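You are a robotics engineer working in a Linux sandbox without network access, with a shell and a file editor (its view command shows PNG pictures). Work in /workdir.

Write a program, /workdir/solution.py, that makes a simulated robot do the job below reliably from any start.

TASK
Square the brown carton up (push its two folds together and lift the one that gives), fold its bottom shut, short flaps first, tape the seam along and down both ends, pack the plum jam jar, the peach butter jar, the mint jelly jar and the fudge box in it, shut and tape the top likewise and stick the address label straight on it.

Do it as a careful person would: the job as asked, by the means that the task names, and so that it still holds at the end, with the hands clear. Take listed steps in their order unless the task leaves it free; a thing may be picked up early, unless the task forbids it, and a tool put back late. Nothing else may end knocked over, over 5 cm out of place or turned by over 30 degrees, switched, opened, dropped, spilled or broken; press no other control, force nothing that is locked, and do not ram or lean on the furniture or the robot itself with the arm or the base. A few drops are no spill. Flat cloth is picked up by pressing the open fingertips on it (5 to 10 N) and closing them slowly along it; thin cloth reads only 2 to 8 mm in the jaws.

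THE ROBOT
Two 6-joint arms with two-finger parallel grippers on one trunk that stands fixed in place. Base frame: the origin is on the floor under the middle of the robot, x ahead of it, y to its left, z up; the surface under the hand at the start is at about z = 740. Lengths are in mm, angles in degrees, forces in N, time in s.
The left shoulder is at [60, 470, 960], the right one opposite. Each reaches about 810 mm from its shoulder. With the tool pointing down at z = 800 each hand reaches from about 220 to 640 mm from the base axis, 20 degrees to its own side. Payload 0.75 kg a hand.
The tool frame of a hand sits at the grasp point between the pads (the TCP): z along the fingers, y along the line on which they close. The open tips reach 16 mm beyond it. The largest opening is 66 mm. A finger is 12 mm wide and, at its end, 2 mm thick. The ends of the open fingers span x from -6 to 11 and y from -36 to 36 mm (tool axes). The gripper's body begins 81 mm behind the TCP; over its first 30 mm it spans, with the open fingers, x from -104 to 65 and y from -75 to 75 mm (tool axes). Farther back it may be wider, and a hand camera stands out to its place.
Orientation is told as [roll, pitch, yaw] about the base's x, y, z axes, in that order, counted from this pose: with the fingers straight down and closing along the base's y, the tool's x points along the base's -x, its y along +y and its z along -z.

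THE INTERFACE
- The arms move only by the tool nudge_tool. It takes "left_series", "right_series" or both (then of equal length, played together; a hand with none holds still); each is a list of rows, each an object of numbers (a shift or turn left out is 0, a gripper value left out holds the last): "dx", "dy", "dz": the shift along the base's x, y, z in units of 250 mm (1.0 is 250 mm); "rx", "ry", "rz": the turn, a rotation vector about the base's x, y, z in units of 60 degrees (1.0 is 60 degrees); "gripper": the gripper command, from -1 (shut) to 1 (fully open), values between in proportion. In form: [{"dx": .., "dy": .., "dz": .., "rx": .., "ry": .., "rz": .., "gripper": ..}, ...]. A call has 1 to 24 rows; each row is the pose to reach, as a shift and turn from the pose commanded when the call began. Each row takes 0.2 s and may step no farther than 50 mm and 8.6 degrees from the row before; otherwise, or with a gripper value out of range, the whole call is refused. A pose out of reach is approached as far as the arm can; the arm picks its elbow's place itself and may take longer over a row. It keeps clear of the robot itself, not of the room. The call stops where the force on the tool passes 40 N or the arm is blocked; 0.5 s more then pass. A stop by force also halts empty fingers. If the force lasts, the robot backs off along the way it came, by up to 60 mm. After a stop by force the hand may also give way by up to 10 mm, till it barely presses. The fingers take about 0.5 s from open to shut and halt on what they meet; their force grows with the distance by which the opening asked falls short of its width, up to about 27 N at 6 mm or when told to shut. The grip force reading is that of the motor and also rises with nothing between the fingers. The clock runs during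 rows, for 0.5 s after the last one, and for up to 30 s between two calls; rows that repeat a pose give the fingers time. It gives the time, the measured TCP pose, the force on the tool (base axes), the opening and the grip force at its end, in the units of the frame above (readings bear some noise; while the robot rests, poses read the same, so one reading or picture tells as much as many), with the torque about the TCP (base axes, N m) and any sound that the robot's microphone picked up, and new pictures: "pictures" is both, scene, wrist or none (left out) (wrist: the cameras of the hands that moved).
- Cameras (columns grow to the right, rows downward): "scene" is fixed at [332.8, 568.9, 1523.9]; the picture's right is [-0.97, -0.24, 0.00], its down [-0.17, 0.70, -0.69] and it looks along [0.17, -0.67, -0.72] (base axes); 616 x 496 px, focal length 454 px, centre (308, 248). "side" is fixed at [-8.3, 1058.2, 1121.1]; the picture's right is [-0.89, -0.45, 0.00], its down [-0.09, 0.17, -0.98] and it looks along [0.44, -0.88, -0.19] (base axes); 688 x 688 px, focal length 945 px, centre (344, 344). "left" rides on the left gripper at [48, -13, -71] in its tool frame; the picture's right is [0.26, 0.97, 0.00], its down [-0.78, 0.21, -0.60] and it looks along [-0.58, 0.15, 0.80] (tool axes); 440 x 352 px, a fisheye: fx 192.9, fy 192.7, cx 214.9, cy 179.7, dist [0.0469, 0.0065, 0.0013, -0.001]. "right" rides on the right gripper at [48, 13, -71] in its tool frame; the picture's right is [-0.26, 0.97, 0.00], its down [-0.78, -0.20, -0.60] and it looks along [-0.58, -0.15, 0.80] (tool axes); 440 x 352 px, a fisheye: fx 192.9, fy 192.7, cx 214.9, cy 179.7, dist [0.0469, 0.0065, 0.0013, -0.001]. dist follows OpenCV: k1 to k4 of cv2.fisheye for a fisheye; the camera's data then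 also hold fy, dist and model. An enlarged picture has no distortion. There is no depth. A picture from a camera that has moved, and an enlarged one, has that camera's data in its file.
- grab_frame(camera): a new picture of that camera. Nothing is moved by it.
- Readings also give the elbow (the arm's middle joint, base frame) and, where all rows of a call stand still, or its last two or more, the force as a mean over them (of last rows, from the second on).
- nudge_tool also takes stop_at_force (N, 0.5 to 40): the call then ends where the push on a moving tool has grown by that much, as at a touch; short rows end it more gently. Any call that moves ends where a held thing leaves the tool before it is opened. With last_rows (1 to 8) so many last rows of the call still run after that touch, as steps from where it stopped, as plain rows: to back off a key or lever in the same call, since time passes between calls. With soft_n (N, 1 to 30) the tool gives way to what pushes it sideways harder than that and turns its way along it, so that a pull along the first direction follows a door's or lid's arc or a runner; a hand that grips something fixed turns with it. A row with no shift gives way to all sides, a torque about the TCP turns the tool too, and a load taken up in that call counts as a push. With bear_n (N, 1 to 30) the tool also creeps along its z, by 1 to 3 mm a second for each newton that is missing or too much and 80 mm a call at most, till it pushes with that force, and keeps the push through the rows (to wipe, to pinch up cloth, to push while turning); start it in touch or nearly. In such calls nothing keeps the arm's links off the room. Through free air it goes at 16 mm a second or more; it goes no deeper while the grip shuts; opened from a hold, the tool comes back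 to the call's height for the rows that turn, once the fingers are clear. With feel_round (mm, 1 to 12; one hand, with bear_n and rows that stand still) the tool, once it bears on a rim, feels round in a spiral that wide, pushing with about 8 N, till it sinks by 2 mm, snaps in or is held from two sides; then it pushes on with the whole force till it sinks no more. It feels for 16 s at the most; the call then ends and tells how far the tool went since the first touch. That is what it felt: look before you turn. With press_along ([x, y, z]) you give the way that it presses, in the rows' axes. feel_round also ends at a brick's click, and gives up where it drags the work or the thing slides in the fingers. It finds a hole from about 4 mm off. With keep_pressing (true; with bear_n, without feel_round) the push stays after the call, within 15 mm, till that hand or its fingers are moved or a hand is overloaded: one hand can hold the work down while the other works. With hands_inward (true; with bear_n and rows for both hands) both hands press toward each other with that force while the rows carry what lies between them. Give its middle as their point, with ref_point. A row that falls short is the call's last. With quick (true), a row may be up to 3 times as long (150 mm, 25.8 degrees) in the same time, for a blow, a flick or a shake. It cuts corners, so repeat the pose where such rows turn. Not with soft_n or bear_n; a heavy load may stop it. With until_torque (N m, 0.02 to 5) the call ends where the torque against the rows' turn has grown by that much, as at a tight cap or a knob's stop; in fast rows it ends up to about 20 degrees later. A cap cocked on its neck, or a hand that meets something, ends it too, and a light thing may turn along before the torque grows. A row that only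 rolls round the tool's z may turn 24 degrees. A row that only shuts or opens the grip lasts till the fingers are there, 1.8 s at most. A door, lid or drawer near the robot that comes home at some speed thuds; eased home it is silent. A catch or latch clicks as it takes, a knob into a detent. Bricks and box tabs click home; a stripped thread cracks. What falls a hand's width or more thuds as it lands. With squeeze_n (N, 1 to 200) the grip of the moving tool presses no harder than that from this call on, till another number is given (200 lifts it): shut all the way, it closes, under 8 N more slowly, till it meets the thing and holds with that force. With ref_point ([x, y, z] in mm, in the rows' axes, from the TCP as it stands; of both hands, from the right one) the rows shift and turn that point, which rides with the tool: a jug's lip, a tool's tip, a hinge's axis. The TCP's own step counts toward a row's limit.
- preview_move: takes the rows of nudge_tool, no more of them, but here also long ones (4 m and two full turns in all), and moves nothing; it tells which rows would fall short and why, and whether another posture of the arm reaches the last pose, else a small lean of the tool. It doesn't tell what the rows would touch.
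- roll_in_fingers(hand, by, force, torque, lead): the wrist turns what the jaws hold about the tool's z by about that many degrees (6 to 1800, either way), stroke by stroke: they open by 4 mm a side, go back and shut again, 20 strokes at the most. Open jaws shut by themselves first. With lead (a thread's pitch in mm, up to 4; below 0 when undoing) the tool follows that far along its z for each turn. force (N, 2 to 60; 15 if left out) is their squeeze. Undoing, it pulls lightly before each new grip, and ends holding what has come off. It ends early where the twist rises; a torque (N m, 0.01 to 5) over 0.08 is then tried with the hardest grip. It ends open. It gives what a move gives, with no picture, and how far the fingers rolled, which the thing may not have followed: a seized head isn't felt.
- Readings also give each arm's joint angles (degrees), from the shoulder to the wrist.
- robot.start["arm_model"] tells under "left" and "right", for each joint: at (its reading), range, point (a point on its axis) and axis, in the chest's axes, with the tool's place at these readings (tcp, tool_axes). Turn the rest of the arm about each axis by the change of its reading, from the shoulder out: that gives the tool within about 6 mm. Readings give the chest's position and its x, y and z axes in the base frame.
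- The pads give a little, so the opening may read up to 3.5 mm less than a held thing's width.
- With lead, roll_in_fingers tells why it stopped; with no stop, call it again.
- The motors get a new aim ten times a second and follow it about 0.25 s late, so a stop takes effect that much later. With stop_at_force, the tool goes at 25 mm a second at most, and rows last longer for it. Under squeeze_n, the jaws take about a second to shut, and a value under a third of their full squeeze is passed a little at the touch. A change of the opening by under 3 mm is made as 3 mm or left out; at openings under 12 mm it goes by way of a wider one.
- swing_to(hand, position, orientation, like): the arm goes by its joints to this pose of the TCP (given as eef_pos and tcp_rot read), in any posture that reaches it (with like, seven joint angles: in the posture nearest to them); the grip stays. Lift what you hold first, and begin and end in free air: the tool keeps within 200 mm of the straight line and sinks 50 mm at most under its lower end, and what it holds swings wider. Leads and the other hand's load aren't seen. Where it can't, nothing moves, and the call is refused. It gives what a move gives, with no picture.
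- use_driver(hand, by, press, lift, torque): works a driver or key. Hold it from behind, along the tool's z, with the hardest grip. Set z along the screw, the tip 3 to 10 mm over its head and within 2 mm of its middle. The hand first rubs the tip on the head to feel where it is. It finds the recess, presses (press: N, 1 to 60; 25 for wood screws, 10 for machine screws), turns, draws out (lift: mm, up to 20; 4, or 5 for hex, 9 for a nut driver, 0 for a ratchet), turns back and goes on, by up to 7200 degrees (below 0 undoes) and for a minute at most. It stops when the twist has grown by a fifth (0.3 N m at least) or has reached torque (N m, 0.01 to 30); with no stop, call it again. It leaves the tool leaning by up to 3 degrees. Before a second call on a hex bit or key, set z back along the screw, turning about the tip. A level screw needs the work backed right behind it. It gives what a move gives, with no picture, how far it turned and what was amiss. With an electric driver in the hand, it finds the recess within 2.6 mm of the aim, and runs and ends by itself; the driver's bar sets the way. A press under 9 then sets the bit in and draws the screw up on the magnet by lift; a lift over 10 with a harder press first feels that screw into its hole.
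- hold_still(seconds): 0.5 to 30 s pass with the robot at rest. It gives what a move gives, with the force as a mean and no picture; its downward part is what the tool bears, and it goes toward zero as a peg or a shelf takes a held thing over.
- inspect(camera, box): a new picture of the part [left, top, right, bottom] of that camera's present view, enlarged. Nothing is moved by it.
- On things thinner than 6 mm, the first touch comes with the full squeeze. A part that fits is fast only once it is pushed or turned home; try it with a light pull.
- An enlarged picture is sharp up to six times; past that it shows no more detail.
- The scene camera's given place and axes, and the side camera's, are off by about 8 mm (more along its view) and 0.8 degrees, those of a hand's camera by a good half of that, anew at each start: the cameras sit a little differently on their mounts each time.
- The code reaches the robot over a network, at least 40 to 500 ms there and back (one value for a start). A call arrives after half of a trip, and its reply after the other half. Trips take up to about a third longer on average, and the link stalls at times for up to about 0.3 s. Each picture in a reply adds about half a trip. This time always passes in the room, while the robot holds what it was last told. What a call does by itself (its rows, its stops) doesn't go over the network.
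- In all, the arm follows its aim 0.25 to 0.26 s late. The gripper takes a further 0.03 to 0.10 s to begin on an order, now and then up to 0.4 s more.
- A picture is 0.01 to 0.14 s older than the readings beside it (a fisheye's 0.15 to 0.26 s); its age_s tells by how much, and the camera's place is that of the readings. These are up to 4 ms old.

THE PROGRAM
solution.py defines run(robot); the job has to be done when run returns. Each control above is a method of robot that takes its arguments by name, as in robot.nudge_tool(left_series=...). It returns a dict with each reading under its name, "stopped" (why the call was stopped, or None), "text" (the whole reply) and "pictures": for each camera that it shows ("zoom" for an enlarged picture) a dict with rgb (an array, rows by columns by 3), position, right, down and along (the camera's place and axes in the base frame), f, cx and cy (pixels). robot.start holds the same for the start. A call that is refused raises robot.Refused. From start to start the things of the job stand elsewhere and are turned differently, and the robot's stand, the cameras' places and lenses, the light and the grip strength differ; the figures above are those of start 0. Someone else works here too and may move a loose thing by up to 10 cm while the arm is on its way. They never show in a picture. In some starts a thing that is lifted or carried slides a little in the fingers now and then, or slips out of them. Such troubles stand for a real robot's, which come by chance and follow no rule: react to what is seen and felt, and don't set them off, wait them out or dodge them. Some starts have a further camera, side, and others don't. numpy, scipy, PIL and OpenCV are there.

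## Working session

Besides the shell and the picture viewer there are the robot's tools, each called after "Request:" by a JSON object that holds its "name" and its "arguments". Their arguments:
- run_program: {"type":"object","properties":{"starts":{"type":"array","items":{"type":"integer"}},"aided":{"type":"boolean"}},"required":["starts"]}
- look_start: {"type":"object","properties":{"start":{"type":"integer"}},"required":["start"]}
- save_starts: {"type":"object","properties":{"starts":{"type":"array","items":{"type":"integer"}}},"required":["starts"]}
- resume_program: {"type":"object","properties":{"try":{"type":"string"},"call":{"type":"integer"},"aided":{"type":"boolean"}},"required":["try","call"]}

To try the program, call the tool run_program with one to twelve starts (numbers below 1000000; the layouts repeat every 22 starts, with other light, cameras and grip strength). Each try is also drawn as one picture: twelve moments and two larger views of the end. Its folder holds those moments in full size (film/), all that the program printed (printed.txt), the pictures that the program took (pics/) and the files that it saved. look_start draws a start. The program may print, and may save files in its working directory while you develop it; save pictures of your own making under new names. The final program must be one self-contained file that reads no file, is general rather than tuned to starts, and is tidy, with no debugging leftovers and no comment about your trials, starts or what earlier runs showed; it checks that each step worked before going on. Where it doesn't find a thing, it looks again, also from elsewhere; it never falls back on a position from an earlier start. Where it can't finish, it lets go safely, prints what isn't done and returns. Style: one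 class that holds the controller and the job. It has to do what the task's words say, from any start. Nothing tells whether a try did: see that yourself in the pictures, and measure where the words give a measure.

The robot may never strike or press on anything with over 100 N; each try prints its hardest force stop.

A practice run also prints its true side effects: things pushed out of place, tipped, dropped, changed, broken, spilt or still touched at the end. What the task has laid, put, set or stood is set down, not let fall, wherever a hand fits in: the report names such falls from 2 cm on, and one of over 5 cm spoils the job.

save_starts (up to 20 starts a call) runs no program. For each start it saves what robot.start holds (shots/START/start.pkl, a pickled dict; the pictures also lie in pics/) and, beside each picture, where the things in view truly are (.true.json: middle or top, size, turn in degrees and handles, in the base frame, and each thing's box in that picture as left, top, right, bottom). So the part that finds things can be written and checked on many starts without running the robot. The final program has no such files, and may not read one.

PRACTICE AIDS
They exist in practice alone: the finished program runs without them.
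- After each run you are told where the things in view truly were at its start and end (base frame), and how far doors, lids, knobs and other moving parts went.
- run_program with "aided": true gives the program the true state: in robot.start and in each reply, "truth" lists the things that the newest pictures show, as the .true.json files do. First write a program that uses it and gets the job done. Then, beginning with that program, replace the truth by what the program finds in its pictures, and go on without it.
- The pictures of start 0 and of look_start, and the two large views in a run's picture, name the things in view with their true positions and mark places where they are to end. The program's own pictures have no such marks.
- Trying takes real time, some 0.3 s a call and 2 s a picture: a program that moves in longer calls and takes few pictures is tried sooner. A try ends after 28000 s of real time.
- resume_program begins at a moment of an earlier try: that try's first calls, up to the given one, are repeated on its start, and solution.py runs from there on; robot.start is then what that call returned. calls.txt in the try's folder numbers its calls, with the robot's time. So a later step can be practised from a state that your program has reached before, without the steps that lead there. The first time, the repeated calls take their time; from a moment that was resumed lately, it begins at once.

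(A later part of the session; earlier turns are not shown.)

```bash
cd /workdir && cat src/k_open.py src/m_pack.py
```

```text
    # ------------------------------------------------------------------ opening the carton

    def at(self, x, y, z, rot, *opening):
        """Fingertips at a place in the carton's frame."""
        centre, yaw = self.things[CARTON]
        return tips_at(centre + rz(yaw) @ vec(x, y, z), rz(yaw) @ rot, *opening)

    def gap(self):
        """The y of the gun's left side and of the feeder's right side."""
        (gun, _), (feeder, yaw) = self.things[GUN], self.things[FEEDER]
        return gun[1] + 65, feeder[1] - np.abs(cos_sin(yaw)).sum() * 60

    def work_place(self):
        """Where the carton stands for taping and packing."""
        low, high = self.gap()
        return vec(400, max(min(-5, high - 190), low + 130, -35), 0)

    @staticmethod
    def on_fold(k, inward, z, lean=None):
        """Place and attitude of open fingers at the flat carton's left (1) or right (-1) fold."""
        lean = 14.5 - 1.5 * k if lean is None else lean
        return 0, k * (HALF_FLAT - inward), z + 10.5 * cos_sin(lean)[1], hand(-k * 90, 90 - lean)

    def next_stop(self, yaw):
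        """Where the flat carton is slid to: far turns are made where there is most room."""
        place, heading = self.flat_place
        if abs(yaw - heading) > 58:
            return vec(430, sum(self.gap()) / 2, TABLE), yaw + np.sign(heading - yaw) * 58
        return place, heading

    def fold_room(self, centre, yaw):
        """How clear of gun and feeder the flat carton is, with a hand beside each fold."""
        shape = np.vstack([rectangle(122, 174), rectangle(70, 110)] + [
            hand_outline(side, tips_at(vec(x, y, z), rot), 66)
            for side, k in SIGN.items() for x, y, z, rot in [self.on_fold(k, -12, 0)]])
        return self.clearance(shape @ rz(yaw).T + centre, (CARTON,) + ITEMS)

    def plan_squaring(self):
        """Chooses where the flat carton is to lie, and notes what it sweeps on its way there."""
        self.flat_place = min(
            ((vec(x, y, TABLE), yaw) for x, y, yaw in itertools.product(
                range(375, 511, 15), range(-120, 161, 8), range(-15, 16, 5))),
            key=lambda place: (5 * max(0, 15 - self.fold_room(*place)) + abs(place[0][0] - 450) / 6
                               + abs(place[0][1]) / 10 + abs(place[1]) / 2))
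        centre, yaw = self.things[CARTON]
        self.swept = rectangle(122, 240) @ rz(self.flat_place[1]).T + self.flat_place[0]
        while True:
            place, heading = self.next_stop(yaw)
            self.swept = np.vstack([self.swept] + [
                rectangle(122, 174) @ rz(yaw + (heading - yaw) * t).T + centre + (place - centre) * t
                for t in np.linspace(.2, 1, 5)])
            centre, yaw = place, heading
            if yaw == self.flat_place[1]:
                return

    def line_up_flat(self):
        """Slides the flat carton, under both hands, to where its folds can be got at."""
        for _ in range(8):
            centre, yaw = self.find_carton('flat')
            place, heading = self.next_stop(yaw)
            shift, turn = place - centre, heading - yaw
            self.trace('room', round(self.fold_room(centre, yaw)), place, heading)
            if (abs(turn) < 7 and np.linalg.norm(shift) < 20
                    and self.fold_room(centre, yaw) > min(9, self.fold_room(place, heading) - 4)):
                return

            def spot(k, t, z):
                point = centre + shift * t + rz(turn * (t - .5)) @ Y * k * 72 + Z * z
                return within_reach(SIDE[k], tips_at(point, hand(-k * 90, 70), 0))

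            self.both(lambda k: [spot(k, 0, 130), spot(k, 0, 30)])
            self.settle(*SIGN)
            self.both(lambda k: [spot(k, 0, 1)], speed=40)
            self.both(lambda k: [spot(k, t, 1) for t in (.25, .5, .75, 1)], speed=50)
            self.trace('dragged')
            self.both(lambda k: [spot(k, 1, 18)], speed=15)
            self.both(lambda k: [spot(k, 1, 130)])
        raise Unfinished('the flat carton would not slide into place')

    def fold(self, k, inward, z, lean=None):
        return self.at(*self.on_fold(k, inward, z + self.floor[k], lean), 66)

    def over_fold(self, inward, z, lean, depth=14):
        """The right fingers against their fold, with the tips some way below it."""
        c, s = cos_sin(FINGER_TAPER - lean)
        return within_reach('right', self.fold(-1, inward - depth * s, z - depth * c, lean))

    def raised(self, k, angle, z=8, off=0):
        """A hand at its fold when the short walls have risen by this angle."""
        c, s = cos_sin(angle)
        if k > 0:
            return self.fold(k, 6 + z * c / s - off, z, max(13, angle - 39))
        return self.over_fold(9 + 145 * (1 - c) - off, 4 + 145 * s,
                              np.interp(angle, (38, 56, 90), (6, -3, -10)), np.clip(angle - 32, 6, 14))

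    def feel_floor(self, *sides):
        """Touches the table beside the flat carton's folds, to know its height for each hand."""
        self.floor = {1: 0, -1: 0}
        self.move(**{s: [self.fold(SIGN[s], 0, 130), self.fold(SIGN[s], -15, 16)] for s in sides})
        self.settle(*sides)
        self.move(**{s: [self.fold(SIGN[s], -15, -5)] for s in sides}, speed=30)
        self.floor.update({SIGN[s]: self.pose(s)[0][2] - self.fold(SIGN[s], 0, 0)[0][2] for s in sides})
        self.trace('floor', vec(*self.floor.values()))

    def break_flat(self, height):
        """Pushes the folds together and lifts the right one. False if the walls stay flat.

        They give only when the fingertips meet the folds at their very hinges: the left one on
        the table, the right one about `height` over it.
        """
        def pushing(k, inward, lift=0):
            return self.fold(k, inward, .3 if k > 0 else height + lift)

        self.feel_floor(*SIGN)
        self.both(lambda k: [self.fold(k, -17, 12), pushing(k, -9)], speed=30)
        self.settle(*SIGN, within=.6)
        self.both(lambda k: [pushing(k, -3)], speed=25)
        self.settle(*SIGN, within=.6)
        self.both(lambda k: [pushing(k, 0), pushing(k, 9, 4)], speed=25)
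        flat = self.span()
        self.trace('flat', round(flat))
        if flat > 2 * HALF_FLAT - 5:
            self.both(lambda k: [pushing(k, 10, 28), pushing(k, 19, 28), pushing(k, 19, 68)], speed=20)
        self.trace('gave', round(flat - self.span()))
        if 3 < flat - self.span() < 21:
            return True
        self.both(lambda k: [pushing(k, 6, 3), pushing(k, -12, 3), self.fold(k, -12, 130)], speed=50)
        return False

    def take_folds(self, angle):
        """Brings the hands to the folds of a carton that stands partly open."""
        centre, yaw = self.things[CARTON]
        self.things[CARTON] = centre - rz(yaw) @ Y * 72, yaw
        self.feel_floor('left')
        point, rot, opening = self.raised(-1, angle, off=25)
        self.go('right', within_reach('right', (point + Z * 80, rot, opening)))
        self.both(lambda k: [self.raised(k, angle, .3, 20)], speed=50)
        self.settle(*SIGN, within=1)
        self.both(lambda k: [self.raised(k, angle, .3)], speed=25)

    def bend_over(self, begun):
        """Raises the walls, slides the carton to the middle and bends them past square."""
        def bent(k, angle):
            c, s = cos_sin(angle)
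            if k > 0:
                return self.fold(k, 6 + 200 * (1 - c), 6 + 200 * s, 51 + angle * .3)
            return self.over_fold(154 - min(angle, 10) / 2, 149, angle * .48 - 10)

        self.both(lambda k: [self.raised(k, max(angle, begun), .3) for angle in (38, 47, 56)], speed=50)
        self.both(lambda k: [self.raised(k, 62)])
        low, high = self.gap()
        middle = vec(455, np.clip(0, low + 145, high - 240), TABLE)
        self.things[CARTON] = middle - Y * 72, 0
        self.both(lambda k: [self.raised(k, 62)], speed=50, turn=15)
        self.both(lambda k: [self.raised(k, angle) for angle in (71, 80, 90)]
                  + [bent(k, angle) for angle in (4, 10, 20, 30, 40, 50)], speed=50)
        self.trace('bent')
        self.both(lambda k: [bent(k, angle) for angle in (40, 30, 20, 10, 0)], speed=60)
        self.move(left=[self.shifted('left', vec(0, 25, 10)), self.shifted('left', vec(0, 50, 170))],
                  right=[self.shifted('right', vec(0, -50, 0)), self.shifted('right', vec(0, -70, 70))],
                  speed=80)
        self.shape, self.things[CARTON] = 'tube', (middle, 0)

    def square_up(self):
        self.find_carton('tube')
        if self.skew < 28:
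            return True
        if self.skew < 78:
            self.take_folds(90 - self.skew)
            self.bend_over(90 - self.skew)
        else:
            self.line_up_flat()
            if self.break_flat((5.5, 6.5, 4.5, 7.3, 3.5)[self.tries % 5]):
                self.bend_over(30)
        return False

    def stand_up(self):
        """Takes the open carton by both short bottom flaps and stands it on its top end."""
        centre, yaw = self.find_carton('tube', 'inverted')
        if self.shape == 'inverted':
            return True
        middle = centre + rz(yaw) @ (rx(self.skew) @ Z * HALF_WIDTH + Z * 1.5)
        place = self.work_place() * (0, .5, 0) + X * 390

        def flap(k, t, height, back=0, *opening):
            axes = rz(yaw * (1 - t)) @ ry(90 * t)
            skewed = axes @ rx(self.skew * max(1 - 2 * t, 0))
            rot = axes @ hand(0, 17 + back / 9)
            point = middle + (place - middle) * min(1.5 * t, 1)
            point = vec(*point[:2], height) + axes @ Y * k * HALF_LENGTH + skewed @ vec(-85, 0, 30)
            return (point - rot[:, 2] * back, rot) + opening

        for side, k in SIGN.items():
            self.swing(side, flap(k, 0, middle[2] + 80, 70), flap(k, 0, middle[2]), flap(k, 1, 878))
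        self.both(lambda k: [flap(k, 0, middle[2], 60, 50)])
        self.settle(*SIGN)
        self.both(lambda k: [flap(k, 0, middle[2])], speed=70)
        self.both(lambda k: [flap(k, 0, middle[2], 0, 0)], hold=4)
        self.trace('pinched')
        expect(all(.8 < self.opening(side) < 8 for side in SIGN), 'a short flap was not gripped')
        self.both(lambda k: [flap(k, t, z) for t, z in ((.17, 860), (.45, 888), (.72, 895), (1, 878))],
                  speed=100)
        self.both(lambda k: [flap(k, 1, 858)], speed=40)
        self.trace('stood')
        self.both(lambda k: [flap(k, 1, 861, 0, 40)], hold=3)
        self.move(**{side: [self.shifted(side, Z * 10), within_reach(side, self.shifted(side, Z * 75))]
                     for side in SIGN})
        self.shape, self.things[CARTON] = 'inverted', (place, -90)
        return False

    def crease(self):
        """Bends both short bottom flaps right in and holds them there, so that they stay shut."""
        def straddle(k, out, z, lean, opening):
            return self.at(-k * out, 7, z - 4, rz(90) @ rx(-k * lean) @ DOWN, opening)

        def push(k, angle, radius, lean, off=0):
            out, z = on_flap(HALF_LENGTH, angle, radius, off)
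            c, s = cos_sin(lean)
            return straddle(k, out + 30 * c, z - 30 * s, lean, 60)

        # The light carton slides unless both flaps push back alike, or one hand holds it first.
        near, far = self.bends[2:]
        turns = [(1, -1)] if abs(near - far) < 25 else [(1,), (-1,)] if near > far else [(-1,), (1,)]
        self.both(lambda k: [push(k, 0, 120, 20, 30), push(k, 0, 50, 20, 25)])
        self.settle(*SIGN)
        for hands in turns:
            self.move(**{SIDE[k]: [push(k, *way) for way in (
                (0, 50, 20), (25, 50, 15), (50, 46, 10), (75, 42, 5), (100, 38, 5), (125, 35, 5))]
                for k in hands}, speed=60)
            self.trace('pushed')
            for opening in (30, 16, 8, 8):
                with contextlib.suppress(Slipped):
                    self.move(**{SIDE[k]: [straddle(k, 104 - opening / 2, -25, 5, opening)]
                                 for k in hands}, speed=30, hold=1)
        self.call(self.robot.hold_still, seconds=min(8 + 10 * self.tries, 30))
        self.trace('creased')
        self.both(lambda k: [straddle(k, 85, -22, 5, 60), straddle(k, 85, 50, 10, 60),
                             straddle(k, 100, 110, 15, 60)], speed=60)

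    def fold_short_flaps(self):
        self.find_carton('inverted')
        if min(self.bends[2:]) > 89 - 3 * self.tries:
            return True
        self.crease()
        return False

    # ------------------------------------------------------------------ packing

    def grasp(self, name, heading, flatter):
        """The pose that holds an item, and the one to come at it from.

        A jar is come at level, so that the fingers centre it, the box from above.
        """
        box, rot = name == FUDGE, hand(heading, PACK_PITCH - flatter)
        point = (vec(*self.things[name][0][:2], TABLE + (31 if box else 51))
                 + rz(heading) @ X * 6 * box - rot[:, 2] * 8)
        return (point, rot), (point - 45 * unit(rot[:, 2] * (1, 1, box or flatter < 0)), rot)

    def grasp_cost(self, name, side, heading, flatter):
        poses = self.grasp(name, heading, flatter)
        joints = [self.postures(side, pose)[0] for pose in poses]
        if reach(side, *poses[0]) > 590 or min(map(joint_room, joints)) < 5:
            return math.inf
        outline = np.vstack([hand_outline(side, pose, 66) for pose in poses])
        room = min(self.clearance(outline, [name]), outline[:, 2].min() - TABLE + 10,
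                   np.maximum(outline[:, 0] - PLATFORM[0], outline[:, 2] - PLATFORM[1]).min())
        return (4 * max(0, 15 - room) + 2 * abs(flatter) + 25 * self.askew(name, heading)
                + 2 * max(0, 22 - min(q[4] for q in joints)) + max(abs(q[3]) for q in joints) / 20
                + abs(joints[0][5]) / 20 + reach(side, poses[0][0], DOWN) / 20)

    def askew(self, name, heading):
        return name == FUDGE and abs(wrap(self.things[name][1] - heading, 180)) > 7

    def jars_of(self, side):
        """The jars that an arm has packed, or that stand on its side for it to pack."""
        return {jar for jar in JARS if self.packed.get(jar) == side
                or self.things[jar][0][1] * SIGN[side] > 100 and jar not in self.packed}

    def choose_grasp(self, name):
        """The arm, and the heading and flatness of its hand, that suit an item best."""
        sides = [side for side in SIGN if name == FUDGE or len(self.jars_of(side) - {name}) < 2]
        ways = itertools.product(sides, wrap(self.things[name][1] + np.arange(0, 360, 15)),
                                 (0, 8, 16, 28, -28))
        way = min(ways, key=lambda way: self.grasp_cost(name, *way))
        if self.grasp_cost(name, *way) == math.inf:
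            raise Unfinished(f'the {name} is out of reach')
        return way

    def holds(self, side, name):
        return abs(self.opening(side) - WIDTHS[name] + 1) < 4

    def come_to(self, name, side, near, flipped=False):
        """Brings the open hand to a pose near a thing, looking on the way whether that stays put."""
        point, rot = near()
        self.swing(side, within_reach(side, (vec(*point[:2], 925), rot)), flipped=flipped)
        self.grip(side, 66)
        if not self.still_there(name, side):
            return False
        point, rot = near()
        self.go(side, within_reach(side, (vec(*point[:2], max(point[2], 838)), rot)))
        if not self.still_there(name, side):
            return False
        self.go(side, within_reach(side, near()))
        self.settle(side)
        return True

    def turn_box(self, side, heading):
        """Turns the fudge box where it lies, till it points along a heading."""
        def pose(turned, up=0):
            centre, yaw = self.things[FUDGE]
            turn = wrap(heading - yaw, 180)
            rot = within_reach(side, (centre, hand(wrap(yaw + turn / 2, 180) + turn * (turned - .5))))[1]
            return tips_at(vec(*centre[:2], TABLE + 19 + up), rot)

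        if self.come_to(FUDGE, side, lambda: pose(0, 45)):
            self.go(side, pose(0), speed=40)
            self.grip(side, 0, squeeze_n=8)
            self.go(side, pose(.3), pose(.6), pose(1))
            self.trace('turned', heading)
            self.let_go(side, 66)
            self.things[FUDGE] = self.things[FUDGE][0], heading

    def pick(self, name):
        """Takes an item up. Gives the arm, and the heading and flatness of its hand."""
        for _ in range(6):
            side, heading, flatter = self.choose_grasp(name)
            if self.askew(name, heading):
                self.turn_box(side, heading)
            elif (self.come_to(name, side, lambda: self.grasp(name, heading, flatter)[1])
                  and not self.askew(name, heading)):
                break
            self.rise(side)
        else:
            raise Mishap(f'the {name} could not be got at')
        grasp = self.grasp(name, heading, flatter)[0]
        self.go(side, grasp, speed=60)
        self.grip(side, 0, squeeze_n=10 if name == FUDGE else 200)
        self.trace('picked', name, heading, flatter)
        expect(self.holds(side, name), f'the {name} was not gripped')
        self.payload[side], self.held, self.way_back = .1 if name == FUDGE else .2, (name, side), [grasp]
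        foot = vec(*self.things[name][0][:2], TABLE)
        aside = max([0 * X] + [rz(a) @ X * 10 for a in range(0, 360, 45)],
                    key=lambda shift: min(40, self.clearance((foot + shift)[None], [name])))
        self.carry(self.shifted(side, aside + Z * 15), speed=40)
        return side, heading, flatter

    def carry(self, *waypoints, speed=150):
        """Moves the held item on, noting the way back and checking that it is still held."""
        name, side = self.held
        for waypoint in waypoints:
            self.go(side, within_reach(side, waypoint), speed=speed)
            self.way_back.insert(0, self.goal(side))
            expect(self.holds(side, name), f'the {name} slipped')

    def carry_over(self, end, turn):
        """Lifts the held item and takes it level to a pose, turning by this angle on the way."""
        point, rot = self.goal(self.held[1])
        lifted = vec(*point[:2], end[0][2])
        self.carry((lifted, rot), ((lifted + end[0]) / 2, rz(turn / 2) @ rot), end)

    def set_down(self, point, opening):
        name, side = self.held
        self.lower(side, point[2])
        self.trace('down')
        expect(self.holds(side, name) and math.dist(self.pose(side)[0], point) < 16,
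               f'the {name} did not get to its place')
        self.let_go(side, opening)
        self.held = None

    def in_lane(self, name, centre):
        """Whether an item here would be in the way of the work on the carton."""
        if centre[0] < 605 and abs(centre[1] - self.work_place()[1]) < 270:
            return True
        return self.shape == 'flat' and block_distance(self.swept, BLOCKS[name], centre, 0) < 25

    def free_spot(self, name, side):
        """A bare place aside, handy for this arm and near the item."""
        centre = self.things[name][0]
        spots = [vec(x, y * SIGN[side], TABLE) for x in range(420, 641, 20) for y in range(200, 561, 20)]
        return min(spots, key=lambda spot: (
            1000 * (self.in_lane(name, spot) or not self.is_bare(spot))
            + 10 * max(0, 90 - self.clearance(spot[None], [name]))
            + abs(np.linalg.norm((spot - SHOULDER[side])[:2]) - 550)
            + np.linalg.norm(spot - centre) / 5))

    def set_aside(self, name, side, heading, flatter):
        """Carries the held item to a free spot and turns it for a good grasp."""
        old, spot = self.things[name], self.free_spot(name, side)

        def cost(new):
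            self.things[name] = spot, new
            return (self.grasp_cost(name, side, new, flatter) + self.grasp_cost(name, side, new, 0)
                    + abs(new - heading) / 15)

        new = min(range(-90, 91, 15), key=cost)
        point, rot = self.grasp(name, new, flatter)[0]
        self.things[name] = old
        self.trace('! aside', name, spot)
        self.carry_over((point + Z * 95, rot), new - heading)
        self.carry((point + Z * 15, rot))
        self.set_down(point - Z, 66)
        self.things[name] = spot, new
        self.rise(side)

    def clear_lane(self):
        self.widen_gap()
        self.plan_squaring()
        for name in ITEMS:
            if self.in_lane(name, self.things[name][0]):
                self.set_aside(name, *self.pick(name))
        return True

    def put_in(self, name, side, heading):
        """Takes the held item in at the far side, where the hand fits, and over to its slot."""
        (centre, yaw), k = self.things[CARTON], SIGN[side]
        level = self.way_back[-1][0][2] + 7

        def place(x, y):
            return centre + rz(yaw) @ vec(x, -k * y, 0)

        def pose(x, y, above, turn):
            rot = hand(yaw - k * (90 - turn), PACK_PITCH)
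            return within_reach(side, (vec(*(place(x, y) - rot[:, 2] * 8)[:2], level + above), rot))

        jars = list(self.packed.values()).count(side)
        if name == FUDGE:
            entry, x, y, turn = 31, 6 * (jars == 1), 27, 0
        else:
            entry, x, y, turn = 37, 120 * jars - 60, 36, 90 * jars - 45
        self.carry_over(pose(0, entry, 200, 0), yaw - k * 90 - heading)
        self.carry(pose(0, entry, 178, 0), speed=60)
        self.settle(side, within=3)
        self.carry(pose(0, entry, 48, 0), speed=70)
        self.trace('in')
        self.carry(pose(x, y, 8, turn), speed=40)
        self.set_down(pose(x, y, -2, turn)[0], WIDTHS[name] + 8)
        self.packed[name], self.things[name] = side, (place(x, y), yaw + 90)
        self.go(side, pose(x * .8, entry, 35, turn * .8), pose(0, entry, 55, 0), speed=50)
        self.go(side, pose(0, entry, 150, 0))
        self.shift(side, vec(-40, k * 170, 20), 66)

    def pack(self, name):
        if name not in self.packed:
            self.find_carton('upright')
            side, heading, flatter = self.pick(name)
            if flatter:
                self.set_aside(name, side, heading, flatter)
            else:
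                self.put_in(name, side, heading)
        return name in self.packed

    def put_item_back(self):
        """After a mishap: takes the item back the way it came, unless it has left the fingers."""
        (name, side), self.held = self.held, None
        if self.holds(side, name):
            point, rot = self.way_back.pop()
            self.go(side, *self.way_back, (point + Z * 8, rot), speed=70)
            self.lower(side, point[2] - 1)
            self.let_go(side, 66)
        elif self.shape == 'upright' and self.over_carton(side):
            self.packed[name], self.things[name] = side, (self.tips(side), 0)
```

```bash
cd /workdir && cat src/n_shut.py src/o_tape.py; cat exp/dev.py mk st lg
```

```text
    # ------------------------------------------------------------------ folding

    def hold_short_flaps(self):
        """Folds both short flaps in; the right hand's open fingers end up one on each."""
        def near(angle, out=0):
            x, z = on_flap(HALF_LENGTH, angle, 45, out)
            return self.at(-x, 18, z - 4, hand(-15, 45), 0)

        def far(angle, out=0):
            x, z = on_flap(HALF_LENGTH, angle, min(52 + angle / 3, 66), out)
            return self.at(x - 33, -14, z - 4, hand(90, 55 + min(angle, 90) / 5, 180), 66)

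        for side, (point, rot, opening) in (('left', near(0, 25)), ('right', far(0, 25))):
            self.swing(side, within_reach(side, (point + Z * 70, rot)))
            self.go(side, (point, rot, opening))
        self.settle('left', 'right')
        self.move(left=[near(a) for a in (0, 15, 30, 45, 60, 75, 90, 98)],
                  right=[far(a) for a in (0, 10, 20, 30, 40, 50, 60, 70)], speed=50)
        self.trace('near')
        self.go('right', far(85), far(100), speed=40)
        self.trace('far')
        self.go('left', near(80), near(70, 30), self.at(-170, 60, 120, hand(-15, 45)), speed=80)
        self.trace('both')

    def left_flap(self, angle, out=0):
        y, z = on_flap(HALF_WIDTH, angle, 56, out)
        return self.at(-20, y, z + 3, HOLDING, 0)

    def right_flap(self, angle, out=0):
        y, z = on_flap(HALF_WIDTH, angle, 54, out)
        return self.at(-62, -y, z + 3, hand(108, 50, 180), 0)

    def fold_long_flaps(self, *sides):
        """Pushes the long flaps on these sides down, till the hands rest on the top."""
        flaps = {side: self.left_flap if side == 'left' else self.right_flap for side in sides}
        for side, flap in flaps.items():
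            point, rot, _ = flap(0, 25)
            self.swing(side, within_reach(side, (point + Z * 70, rot)))
            self.go(side, flap(0, 25))
        self.settle(*sides)
        self.move(**{side: [flap(a) for a in (0, 15, 30, 45, 60, 75, 90, 112 if side == 'left' else 105)]
                     for side, flap in flaps.items()}, speed=50)
        self.trace('folded', *sides)
        expect(all(4 < self.give(side) < 32 for side in sides), 'a long flap would not fold')

    def hold_seam(self):
        """The left hand goes from its flap across the seam and holds both; the right lets go."""
        self.go('left', self.left_flap(75), self.at(-20, 0, 22, HOLDING), self.at(-20, -17, 12, HOLDING),
                self.at(-20, -17, -20, HOLDING), speed=50)
        self.go('right', self.right_flap(80, 20), self.at(-62, -120, 100, hand(108, 50, 180), 50))
        self.trace('hold')
        self.find_carton(self.shape, sides=['right'])
        expect(10 < self.give('left') < 33 and self.bends[1] > 45, 'the long flaps were not held down')

    def shut_top(self):
        """Ends with the left hand across the seam, holding both long flaps."""
        if self.bends[0] < 25:
            self.hold_short_flaps()
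            self.fold_long_flaps('left')
            self.shift('right', Z * 100)
        else:
            self.fold_long_flaps('left')
        self.fold_long_flaps('right')
        self.hold_seam()

    def pinch(self, angle, back=0, *opening):
        """The left hand on the near end of the left long flap, which is bent by this angle."""
        x, y, z = Y * HALF_WIDTH + rx(angle) @ vec(-70 - back, 0, 48)
        return self.at(x, y, z, rx(angle) @ hand(0, 8), *opening)

    def turn_carton(self, heading):
        """Takes the carton by its left long flap to the work place. Gives the flap's angle."""
        (start, yaw), bend = self.things[CARTON], self.bends[0] * (self.bends[0] > 12)
        place, path = self.work_place() + Z * start[2], []
        for t in np.linspace(1, 0, 7):
            self.things[CARTON] = start + (place - start) * t, yaw + (heading - yaw) * t
            path.insert(0, self.pinch(bend))
        point, rot = self.pinch(bend, 70)
        self.swing('left', (point + Z * 40, rot), *path)
        self.go('left', self.pinch(bend, 50, 44 - bend / 4))
        self.settle('left')
        self.go('left', self.pinch(bend), speed=60)
        self.grip('left', 0)
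        self.trace('pinched')
        expect(.8 < self.opening('left') < 8, 'the long flap was not gripped')
        self.go('left', *path, speed=60, turn=20)
        self.things[CARTON] = place, heading
        self.trace('turned')
        return bend

    def leave_flap(self, angle):
        self.go('left', self.pinch(angle, 0, 30), self.pinch(angle), self.pinch(angle, 60), speed=50)
        self.shift('left', vec(0, 40, 60), 0)

    def shut_bottom(self):
        """Turns the carton by one long flap, folds the other, then that one, and holds both."""
        centre, yaw = self.things[CARTON]
        placed = math.dist(centre[:2], self.work_place()[:2]) < 30 and abs(yaw - SEAM) < 12
        if self.bends[0] > 62 or placed and min(self.bends[:2]) > 25:
            self.fold_long_flaps(*SIGN)
            return self.hold_seam()
        if self.tries and max(self.bends[:2]) < 25:
            if yaw > -75:
                self.leave_flap(self.turn_carton(-90))
                self.find_carton('inverted')
            self.crease()
            self.find_carton('inverted')
        bend = self.turn_carton(SEAM)
        self.find_carton('inverted', sides=['right'])
        self.fold_long_flaps('right')
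        self.go('left', *[self.pinch(a) for a in (0, 20, 40, 60, 72) if a >= bend], self.pinch(45), speed=50)
        self.trace('rolled')
        self.leave_flap(45)
        self.swing('left', self.at(-20, 90, 110, HOLDING))
        self.go('left', self.left_flap(40, 15), self.left_flap(45), self.left_flap(60), speed=50)
        return self.hold_seam()

    def on_wall(self, k, place, angle, second, lift=0, y=69):
        """Open fingertips on a long wall of the carton, tipped by `angle` from bottom up.

        They hold only while they stand nearly square to the wall, so they ride with it.
        """
        centre, yaw = place
        c, s = cos_sin(angle)
        axes = rz(yaw) @ ry(-angle)
        middle = vec(*centre[:2], TABLE + 86 * abs(c) + 103 * s + lift)
        return tips_at(middle + axes @ vec(52, k * y, 0 if second else 63),
                       axes @ ry(180 * second) @ hand(-k * 90, 11), 66)

    def flip_place(self):
        """Where the hands have room to set the carton down the right way up."""
        def cost(place):
            hands = [hand_outline(side, self.on_wall(k, place, 180, 1, 0, 80), 66)
                     for side, k in SIGN.items()]
            return (3 * max(0, 12 - self.clearance(np.vstack(hands), [CARTON]))
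                    + np.linalg.norm(place[0] - self.work_place()))

        return min(((self.work_place() + (x, y, 0), SEAM + 3) for x in (0, -10, -20)
                    for y in range(-25, 26, 5)), key=cost)

    def tip_over(self, before, after):
        """Squeezes the carton between both hands and gives it a quarter turn."""
        start, place, second = self.find_carton(before, after), self.flip_place(), before == 'lying'
        if self.shape == after:
            return True

        def wall(k, t, lift=0, y=69):
            between = [a + (b - a) * t for a, b in zip(start, place)]
            return self.on_wall(k, between, 90 * (second + t), second, lift, y)

        for side, k in SIGN.items():
            self.swing(side, wall(k, 0, 60, 110), wall(k, 0), wall(k, .5), wall(k, 1))
        self.both(lambda k: [wall(k, 0, 0, 92)])
        self.settle(*SIGN)
        self.both(lambda k: [wall(k, 0, 3)], speed=30)
        self.trace('squeezed')
        expect(140 < self.span() < 175, 'the carton was not held between the hands')
        grip = np.mean([self.pose(side)[0][2] - wall(k, 0)[0][2] for side, k in SIGN.items()])
        self.both(lambda k: [wall(k, t, 22) for t in np.linspace(0, 1, 7)], speed=70, turn=25)
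        self.trace('turned', round(grip, 1))
        self.move(**{side: [self.shifted(side, Z * (wall(k, 1, grip - 2)[0][2] - self.pose(side)[0][2]))]
                     for side, k in SIGN.items()}, speed=30)
        self.trace('set down')
        self.both(lambda k: [wall(k, 1, 0, 88), wall(k, 1, 60, 100), wall(k, 1, 110, 150)], speed=80)
        self.shape, self.things[CARTON] = after, place
        return False

    # ------------------------------------------------------------------ taping

    def gun_lying(self, raised=0, up=0):
        """The hand on the gun's handle, with the gun lying (0) or stood up on its roller (1).

        While the table bears the roller, the gun's weight can't turn it in the fingers.
        """
        centre, yaw = self.things[GUN]
        end = ROLLER - Z * 29
        axes = rz(yaw - 25 * raised) @ ry(36 * raised**2) @ rx(90 * raised)
        rest = vec(*centre[:2], TABLE + 29 + 13 * math.hypot(*axes[:2, 2]) + up)
        point = rest + rz(yaw) @ (end - GUN_CENTRE) + axes @ (self.gun_grip[0] - end)
        return point, axes @ self.gun_grip[1]

    def grip_gun(self):
        def handle(back=50):
            rot = self.gun_lying(.11)[1]
            return self.gun_lying()[0] - rot[:, 2] * back, rot

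        self.gun_grip = GUN_GRIP
        for _ in range(4):
            if self.come_to(GUN, 'right', handle, flipped=True):
                self.go('right', handle(30) + (50,), handle(0), speed=60)
                self.grip('right', 0)
                if self.holds('right', GUN):
                    return
                self.leave_gun()
        raise Mishap('the tape gun could not be gripped')

    def leave_gun(self):
        self.let_go('right', 60)
        self.shift('right', -130 * self.goal('right')[1][:, 2])

    def shift_gun_place(self, shift):
        self.things[GUN] = self.things[GUN][0] + Y * shift, self.things[GUN][1]
        self.gun_shift += shift

    def widen_gap(self):
        """Slides the gun aside for the time being, where it leaves too little room to work in."""
        low, high = self.gap()
        centre, yaw = self.things[GUN]
        side = rectangle(154, 62, 20) @ rz(yaw).T + (*centre[:2], TABLE)
        shift = 0
        while (high - low + shift < 480
               and self.clearance(side - Y * (shift + 5), (CARTON, GUN)) > 18):
            shift += 5
        if shift > 25:
            self.grip_gun()
            self.shift('right', -Y * shift, speed=40)
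            self.shift_gun_place(-shift)
            self.leave_gun()
            self.still_there(GUN, 'right')

    def take_gun(self):
        self.grip_gun()
        self.payload['right'], self.held = .45, (GUN, 'right')
        self.go('right', *[self.gun_lying(t) for t in np.linspace(.2, 1, 9)], turn=25)
        self.go('right', self.gun_lying(1, 30), self.gun_lying(1, self.things[CARTON][0][2] - 660))
        expect(self.holds('right', GUN), 'the tape gun slipped')

    def put_gun_back(self):
        if self.shape == 'upright':
            self.shift_gun_place(-self.gun_shift)
        self.go('right', self.gun_lying(1, self.things[CARTON][0][2] - 660))
        self.measure_gun()
        self.go('right', self.gun_lying(1, 30))
        self.settle('right', within=3)
        self.go('right', self.gun_lying(1), speed=40)
        self.go('right', *[self.gun_lying(t) for t in np.linspace(.9, .11, 9)], turn=25)
        self.held = None
        self.leave_gun()

    def roller_at(self, x, z, pitch, twist=0):
        """The hand that puts the roller here over the seam; a twist of the wrist presses it on."""
        centre, yaw = self.things[CARTON]
        axes = rz(yaw) @ ry(pitch) @ rx(90)
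        point = centre + rz(yaw) @ vec(x, 0, z) + axes @ (self.gun_grip[0] - ROLLER)
        return point, rz(yaw) @ ry(pitch + twist) @ rx(90) @ self.gun_grip[1]

    def roll(self, *places, speed=30):
        self.go('right', *[self.roller_at(*place) for place in places], speed=speed, turn=15)
        self.tape_report(places[-1])

    def roller_push(self):
        """The level force at the roller, along the seam, that would explain the wrist's torque."""
        point, rot = self.pose('right')
        lever = rot @ self.gun_grip[1].T @ (ROLLER - self.gun_grip[0])
        return self.torque('right') @ rz(self.things[CARTON][1])[:, 1] / lever[2] * 1000

    def roll_on_wall(self, k, heights, pitch):
        """Rolls along the far (1) or near (-1) end wall, pressing hard enough for the tape to take."""
        free, twist = self.roller_push(), 20
        self.roll((k * 116, heights[0], pitch), speed=50)
        for z in heights:
            self.roll((k * 110, z, pitch, k * twist))
            while k * (self.roller_push() - free) < 5.7 and twist < 35:
                twist += 4
                self.roll((k * 110, z, pitch, k * twist))
        return k * twist

    def press_on_top(self, x, z, pitch):
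        """Rolls to a place on the seam; gives the height to aim at for the right pressure."""
        self.roll((x, z, pitch), speed=40)
        return np.clip(z + self.give('right') - 22, -22, 0)

    def laid(self):
        """The stretches of tape that were heard to come off the roll since it last parted."""
        return ' '.join(self.sounds).split('snap')[-1].count('rip')

    def start_strip(self):
        """Lays the tape up the far end and round onto the top. Gives the height to go on at."""
        for _ in range(3):
            self.roll((150, 55, 84), speed=80)
            self.measure_gun()
            self.roll((145, -45, 84), speed=80)
            self.settle('right', within=3)
            self.sounds = []
            self.roll_on_wall(1, (-45, -32, -20, -6), 84)
            far = self.laid()
            self.roll((116, -6, 84))
            self.measure_gun()
            self.roll((116, 26, 86))
            self.settle('right', within=6)
            if far >= 2:
                self.roll((92, 24, 88))
                z = self.press_on_top(84, 4, 88)
                z = self.press_on_top(76, z, 88)
                z = self.press_on_top(55, z, 88)
                if self.laid() > far:
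                    return z
                self.roll((55, 55, 86))
        raise Mishap('the tape would not take')

    def tape_seam(self):
        """One strip up the far end, along the seam and down the near end. True if it ran unbroken."""
        self.roll((160, 100, 50), (155, 80, 68), speed=120)
        z = self.start_strip()
        begun = self.laid()
        self.go('left', self.shifted('left', Z * 55), self.at(-20, 50, 40, HOLDING),
                self.at(-20, 50, -20, HOLDING), speed=60)
        self.trace('hold')
        self.sounds = []
        z = self.press_on_top(-20, z, 86)
        z = self.press_on_top(-75, z, 84)
        self.roll((-100, z, 82), (-128, z + 5, 78))
        top = self.laid()
        self.roll((-132, -14, 40))
        self.measure_gun()
        self.roll((-132, -14, 40))
        self.settle('right', within=3)
        twist = self.roll_on_wall(-1, (-14, -32, -52), 40)
        whole = ' '.join(self.sounds).split('snap')[0].count('rip')
        for pitch in (47, 54, 60, 66):
            self.roll((-110, -52, pitch, twist))
            if self.sounds[-1:] == ['snap']:
                break
        self.roll((-125, -52, 48), (-150, -50, 48), (-150, 50, 48), speed=60)
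        self.go('left', self.shifted('left', Z * 70), self.shifted('left', vec(30, 100, 100)))
        self.roll((0, 120, 45), speed=100)
        self.trace('! taped', begun, top, whole)
        return top >= 3 and whole >= top + 2

    def seal(self, shape, shut):
        """Shuts the upper end of the carton and tapes it."""
        self.find_carton(shape)
        if self.taped == shape and min(self.bends[:2]) > 66:
            return True
        shut()
        self.take_gun()
        self.taped = shape if self.tape_seam() else None
        self.put_gun_back()
        return False

import pickle, base64, json, time, zlib, traceback
np.set_printoptions(precision=1, suppress=True, linewidth=170)
V=vec; K=tuple(SIGN.items()); TN={GUN:'red tape gun'}
class Tap:
    def __init__(s,r,b): s.r,s.b=r,b
    def __getattr__(s,n):
        f=getattr(s.r,n)
        if n in('start','Refused'): return f
        def g(**k):
            o=f(**k)
            if o.get('pictures'): s.b.note(o)
            return o
        return g
def log(*a):
    with open('log.txt','a') as f: print(' '.join(' '.join(map(str,a)).split()),file=f)
class Dev(CartonPacker):
    SPY=()
    SKIP=('robot','reply','truth','fresh','views','saved')
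    def __init__(self, robot):
        if 'left_eef_pos' not in robot.start: robot.start.update(robot.hold_still(seconds=.5))
        self.truth={}; self.fresh={}; self.saved=[]; self.step=''
        super().__init__(Tap(robot,self)); self.note(robot.start)
        if ST: self.__dict__.update(pickle.loads(zlib.decompress(base64.b64decode(ST)))); self.seen_at=None
    def state(self, tag):
        d={k:v for k,v in self.__dict__.items() if k not in self.SKIP}
        with open('state.txt','a') as f: f.write(json.dumps([tag,self.reply['time'],base64.b64encode(zlib.compress(pickle.dumps(d))).decode()])+'\n')
    def note(self, r):
        t=r.get('truth') or []
        if isinstance(t,dict): t=t['things']
        self.fresh={x['name']:x for x in t}; self.truth.update(self.fresh)
    def look(self,side):
        v=super().look(side); self.saved.append(dict(v,truth=dict(self.fresh),step=self.step,time=self.reply['time'],things=dict(self.things),by=traceback.extract_stack()[-2].name)); return v
    def plan_rows(self, paths, speed, turn):
        for s in paths:
            m=max(reach(s,*w[:2]) for w in paths[s])
            if m>604: log('  ! far',s,round(m))
        rows=super().plan_rows(paths,speed,turn)
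        for s in paths:
            q=min((r[s][0] for r in rows),key=joint_room)
            if joint_room(q)<1: log('  ! limit',s,q)
            if min(abs(r[s][0][4]) for r in rows)<8: log('  ! singular',s)
        return rows
    def extra(self):
        x=[l[:110] for l in self.reply['text'].split('\n') if l and not l.startswith(('left_','right_','time','chest')) and 'joints allow' not in l and 'stops so far' not in l and not (l.startswith('heard') and self.payload['right']>.4 and 'thud' not in l)]
        if x: log('  !',[f.name+':%d'%f.lineno for f in traceback.extract_stack() if f.name not in('go','move','both','shift','grip','extra','swing','swing_joints','run_steps','call','carry','lower','rise','let_go','roll')][-1],x)
    def call(self,*a,**k):
        super().call(*a,**k); self.extra()
    def trace(self, *tag):
        if self.SPY and self.step in self.SPY and not str(tag[0]).startswith(('!','room','floor','dragged')):
            self.zoom('scene',V(*self.things[CARTON][0][:2],830),260); t=self.fresh
            if CARTON in t: c,a=carton_truth(t,self.shape,self.things[CARTON][1]); tag+=('C',c[:2].round(),a,'t%g'%t[CARTON]['tilt'])
            if self.step=='open': tag+=tuple('w%.0f'%(180-x['now'] if 'back' in n else x['now']) for n,x in t.items() if n.endswith('wall'))[:1]
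        if str(tag[0]).startswith('! '): return log(*tag)
        log(*tag,*['| %s e%s F%s o%.0f'%(s[0],np.round(self.pose(s)[0]-self.goal(s)[0]).astype(int),np.round(self.force(s)).astype(int),self.opening(s)) for s in SIGN])
    def snap(self, cam): return self.robot.grab_frame(camera=cam)
    def zoom(self, cam, p, half):
        c=self.cams.get(cam)
        if not c: return
        d=np.asarray(p,float)-c['position']; z=d@c['along']
        u=c['cx']+c['f']*(d@c['right'])/z; v=c['cy']+c['f']*(d@c['down'])/z; h=c['f']*half/z; H,W=2*c['cy'],2*c['cx']; hw=h*W/H
        return self.robot.inspect(camera=cam,box=[int(max(0,u-hw)),int(max(0,v-h)),int(min(W,u+hw)),int(min(H,v+h))])
    def angles(self,t): return ' '.join('%s=%g'%(''.join(w[0] for w in n.split()[2:]),x['now']) for n,x in sorted(t.items()) if 'now' in x)
    def tape_report(b,l):
        W=rz(b.things[CARTON][1]); log(np.round(l).astype(int),'p%.1f'%b.roller_push(),'e',np.round(W.T@(b.pose('right')[0]-b.goal('right')[0])).astype(int),'F%.0f'%b.force('right')[2],''.join(s[0] for s in b.sounds))
    gauge=V(0,0,0)
    def own(b,c): return rz(b.gauge[2])@V(*c)+(*b.gauge[:2],0)
    def find_all(b,views):
        ok=super().find_all(views); t=b.truth; ns=[n for n in ITEMS+(LABEL,) if n in t]
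        if len(ns)>2:
            b.gauge=least_squares(lambda x:np.ravel([(rz(x[2])@V(*t[n]['centre'])-b.things[n][0])[:2]+x[:2] for n in ns]),V(0,0,0),loss='cauchy',f_scale=2).x
            log('gauge',b.gauge,*[n[:4]+str(np.round(b.things[n][0]-b.own(t[TN.get(n,n)]['centre']))[:2].astype(int)) for n in ITEMS+(LABEL,GUN) if TN.get(n,n) in t])
        return ok
    def calibrate(b,views):
        n=super().calibrate(views); log('inliers',n,b.errors['left'][:6],b.errors['right'][:6]); return n
    def still_there(b,n,side):
        ok=super().still_there(n,side); t=b.fresh.get(TN.get(n,n)); b.saved[-1]['name']=n
        if t: log('   err',(b.things[n][0]-b.own(t['centre']))[:2],'' if n in JARS else '%.0f'%wrap(b.things[n][1]-t['yaw']-b.gauge[2],180))
        return ok
    def find_carton(b,*shapes,**k):
        n=len(b.saved); t={}
        try: return super().find_carton(*shapes,**k)
        finally:
            for v in b.saved[n:]: t.update(v['truth']); v['shape']=b.shape; v['shapes']=shapes; v['all']=t; v['fit']=b.things[CARTON],b.bends
            if CARTON in t:
                sh,x=truth_of(b,b.saved[-1]); c=V(*x[:2],RIMS[sh]); a=x[2]
                log('   err',(rz(-a)@(b.things[CARTON][0]-c))[:2],'%.1f'%(b.things[CARTON][1]-a),'true',x[3:].round(),*[m[:4]+str(np.round(rz(-a)@(b.own(t[m]['centre'])-c)).astype(int))+str(t[m]['tilt'] or '') for m in ITEMS+(LABEL,) if m in t and np.linalg.norm(V(*t[m]['centre'])-c)<130])
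    TAGS='survey lane open stand short bottom tip1 tip2 plum peach mint fudge top label'.split()
    def run_steps(self,first=None,last=None):
        if not ST: self.cams={c:{k:v for k,v in p.items() if k!='rgb'} for c,p in self.robot.start['pictures'].items() if c in('scene','side')}
        st=list(zip(self.TAGS,self.steps())); names=self.TAGS
        try:
            for n,f in st[names.index(first or names[0]):names.index(last or names[-1])+1]:
                self.step=n; log('==',n,round(self.reply['time'])); self.achieve(*f[1:]); self.state(n)
            print('through',n,round(self.reply['time'])); log('== THROUGH',round(self.reply['time']))
        except Exception as e:
            print('FAILED in',self.step,repr(e)[:120]); log('FAILED',repr(e)[:150],[f.name+':%d'%f.lineno for f in traceback.extract_tb(e.__traceback__)][1:7]); self.snap('scene'); self.snap('left'); self.snap('right')
        finally:
            for i in range(0,len(self.saved),60): pickle.dump(dict(views=self.saved[i:i+60],errors=self.errors,tint=self.table_tint,gauge=self.gauge),open('views%s.pkl'%(i//60 or ''),'wb'))
    def recover(self):
        self.snap('scene'); super().recover()
def truth_of(b,v):
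    t=v['all']; sh=v['shape']; (c0,a0),_=v['fit']
    if CARTON not in t: return None
    c,a=carton_truth(t,sh,a0); c=Dev.own(b,c); a+=b.gauge[2]
    w=[x['now'] if 'back' not in n else 180-x['now'] for n,x in t.items() if n.endswith('wall')]
    if sh=='tube': return sh,V(*c[:2],a,90-w[0] if w else np.nan)
    if sh in('flat','lying'): return sh,V(*c[:2],a)
    f=rz(-a)@(Dev.own(b,t[CARTON]['centre'])-c); skew=0
    if w:
        skew=(90-w[0])*(-1 if sh=='upright' else 1); c=c-rz(a)@X*f[1]*math.sin(math.radians(skew))
    bends=np.full(4,np.nan)
    for n,x in t.items():
        if n.endswith('bottom flap' if sh=='inverted' else 'top flap'):
            p=rz(-a)@(Dev.own(b,x['centre'])-c)
            bends[(0 if p[1]>0 else 1) if 'front' in n or 'back' in n else (2 if p[0]<0 else 3)]=x['now']
    return sh,np.r_[c[:2],a,skew,bends]
def carton_truth(t,shape,near):
    f=t[CARTON]; c=V(*f['centre']); a=f['yaw']+90
    if shape=='flat': return V(*c[:2],TABLE)+rz(a)@V(0,-72,0),wrap(a)
    if shape=='tube': return V(*c[:2],TABLE),wrap(a)
    if shape=='lying':
        w=[V(*x['centre']) for n,x in t.items() if n in(CARTON,CARTON+' back wall')]
        if len(w)==2: a=bearing((w[0]-w[1])[:2])+90; a=near+wrap(a-near,180); c=(w[0]+w[1])/2
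        else: a=near; c=c+rz(a)@Y*74.5*np.sign((V(400,0,0)-c)@rz(a)@Y)
        c=c+rz(a)@X*36; return V(*c[:2],946),a
    up=shape=='upright'; c=c+rz(a)@X*(-74.5 if up else 74.5)
    return V(*c[:2],840 if up else 911),near+wrap(a-90-near,180)
RG=rz(180)@DOWN
def gun_truth(t,G0):
    t=t.get('red tape gun')
    if not t or 'handles' not in t: return None
    H=V(*t['handles'][0]); d=V(*t['centre'])-H
    def f(x):
        G=Rotation.from_rotvec(x).as_matrix()@G0
        return np.r_[G@V(94.3,17.2,0)-d,(math.degrees(math.acos(G[2,2]))-t['tilt'])*1.5,x*.5]
    r=least_squares(f,V(.01,.01,.01)); return H,Rotation.from_rotvec(r.x).as_matrix()@G0
def chk(tag,s,poses,kg=0,n=6):
    ps=[poses[0][:2]]+[blend(a,b,(i+1)/n) for a,b in zip(poses,poses[1:]) for i in range(n)]; o=[]
    for q in inverse(s,*ps[0]):
        qs=[q]
        for p in ps[1:]: qs.append(min((x+360*np.round((qs[-1]-x)/360) for x in inverse(s,*p)),key=lambda x:np.abs(x-qs[-1]).sum()))
        o.append('room %d bend %d'%(min(map(joint_room,qs)),min(abs(q[4]) for q in qs)))
    print(tag,s,'reach %d load %.1f'%(max(reach(s,*p) for p in ps),max(shoulder_load(inverse(s,*p)[0],kg) for p in ps)),'| A',o[0],'| B',o[1])
#!/bin/bash
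# usage: ./mk CLASS [first [last [run start tag]]]   builds a dev solution.py; prints the call number to resume from
cd /workdir; cat src/[a-y]_*.py > solution.py
python3 - "$@" >> solution.py <<'P'
import json,sys,glob
a=sys.argv[1:]+['']*6; st=None
if a[3]:
    d='/workdir/runs/%03d_start%s'%(int(a[3]),a[4])
    tag,t,st=[x for x in map(json.loads,open(d+'/state.txt')) if str(x[0])==a[5]][-1]
    n=[l.split()[0] for l in open(d+'/calls.txt') if l.split()[0].isdigit() and float(l.split()[1])<=t+.051][-1]
    print('resume',d,n,file=sys.stderr)
print('\nST=',repr(st)); print(open('/workdir/exp/dev.py').read())
print(open(a[0]).read() if a[0].endswith('.py') else 'def run(robot): %s(robot).run_steps(%r,%r)'%tuple(a[:3]))
P
python3 -c "import ast;ast.parse(open('/workdir/solution.py').read())"
#!/usr/bin/env python3
# usage: ./st run  -> one compact line per start
import sys,glob,re
for d in sorted(glob.glob('/workdir/runs/%03d_start*'%int(sys.argv[1])),key=lambda d:int(d.split('start')[1])):
    s=int(d.split('start')[1]); o=[]; step=''
    try: L=open(d+'/log.txt').read().split('\n')
    except FileNotFoundError: print(s,'no log'); continue
    n={}
    for l in L:
        if l.startswith('== '): step=l.split()[1]; t=l.split()[-1]
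        elif 'MISHAP' in l: o.append(step+':'+l[9:75])
        elif l.startswith('FAILED'): o.append(step+':'+l[:190])
        elif l.startswith('! blocked'): o.append(step+':blocked')
        elif 'thud' in l: o.append(step+':thud')
        elif 'out of reach' in l: o.append(step+':reach@'+l.split()[1].split(':')[0])
        elif l.startswith(('! taped','! stuck')): o.append(l[2:40] if 'taped' in l or float(l.split()[2])>.4 else '')
        elif l.startswith(('gave','creased','! searched','dragged')): k=l.strip('! ').split()[0]; n[k]=n.get(k,0)+1
    print(s,'L%d'%(s%22),step,t,' '.join('%s%d'%(k[:2],v) for k,v in n.items()),'|','; '.join(x for x in o if x))
#!/bin/bash
# usage: ./lg run start [from-step [width]]
f=/workdir/runs/$(printf %03d $1)_start$2/log.txt
sed -n "/^== ${3:-}/,\$p" $f | grep -v '^File\|^\^\|^~\|^self\.' | sed 's/\[ /[/g; s/brown carton//g' | cut -c1-${4:-170}
```

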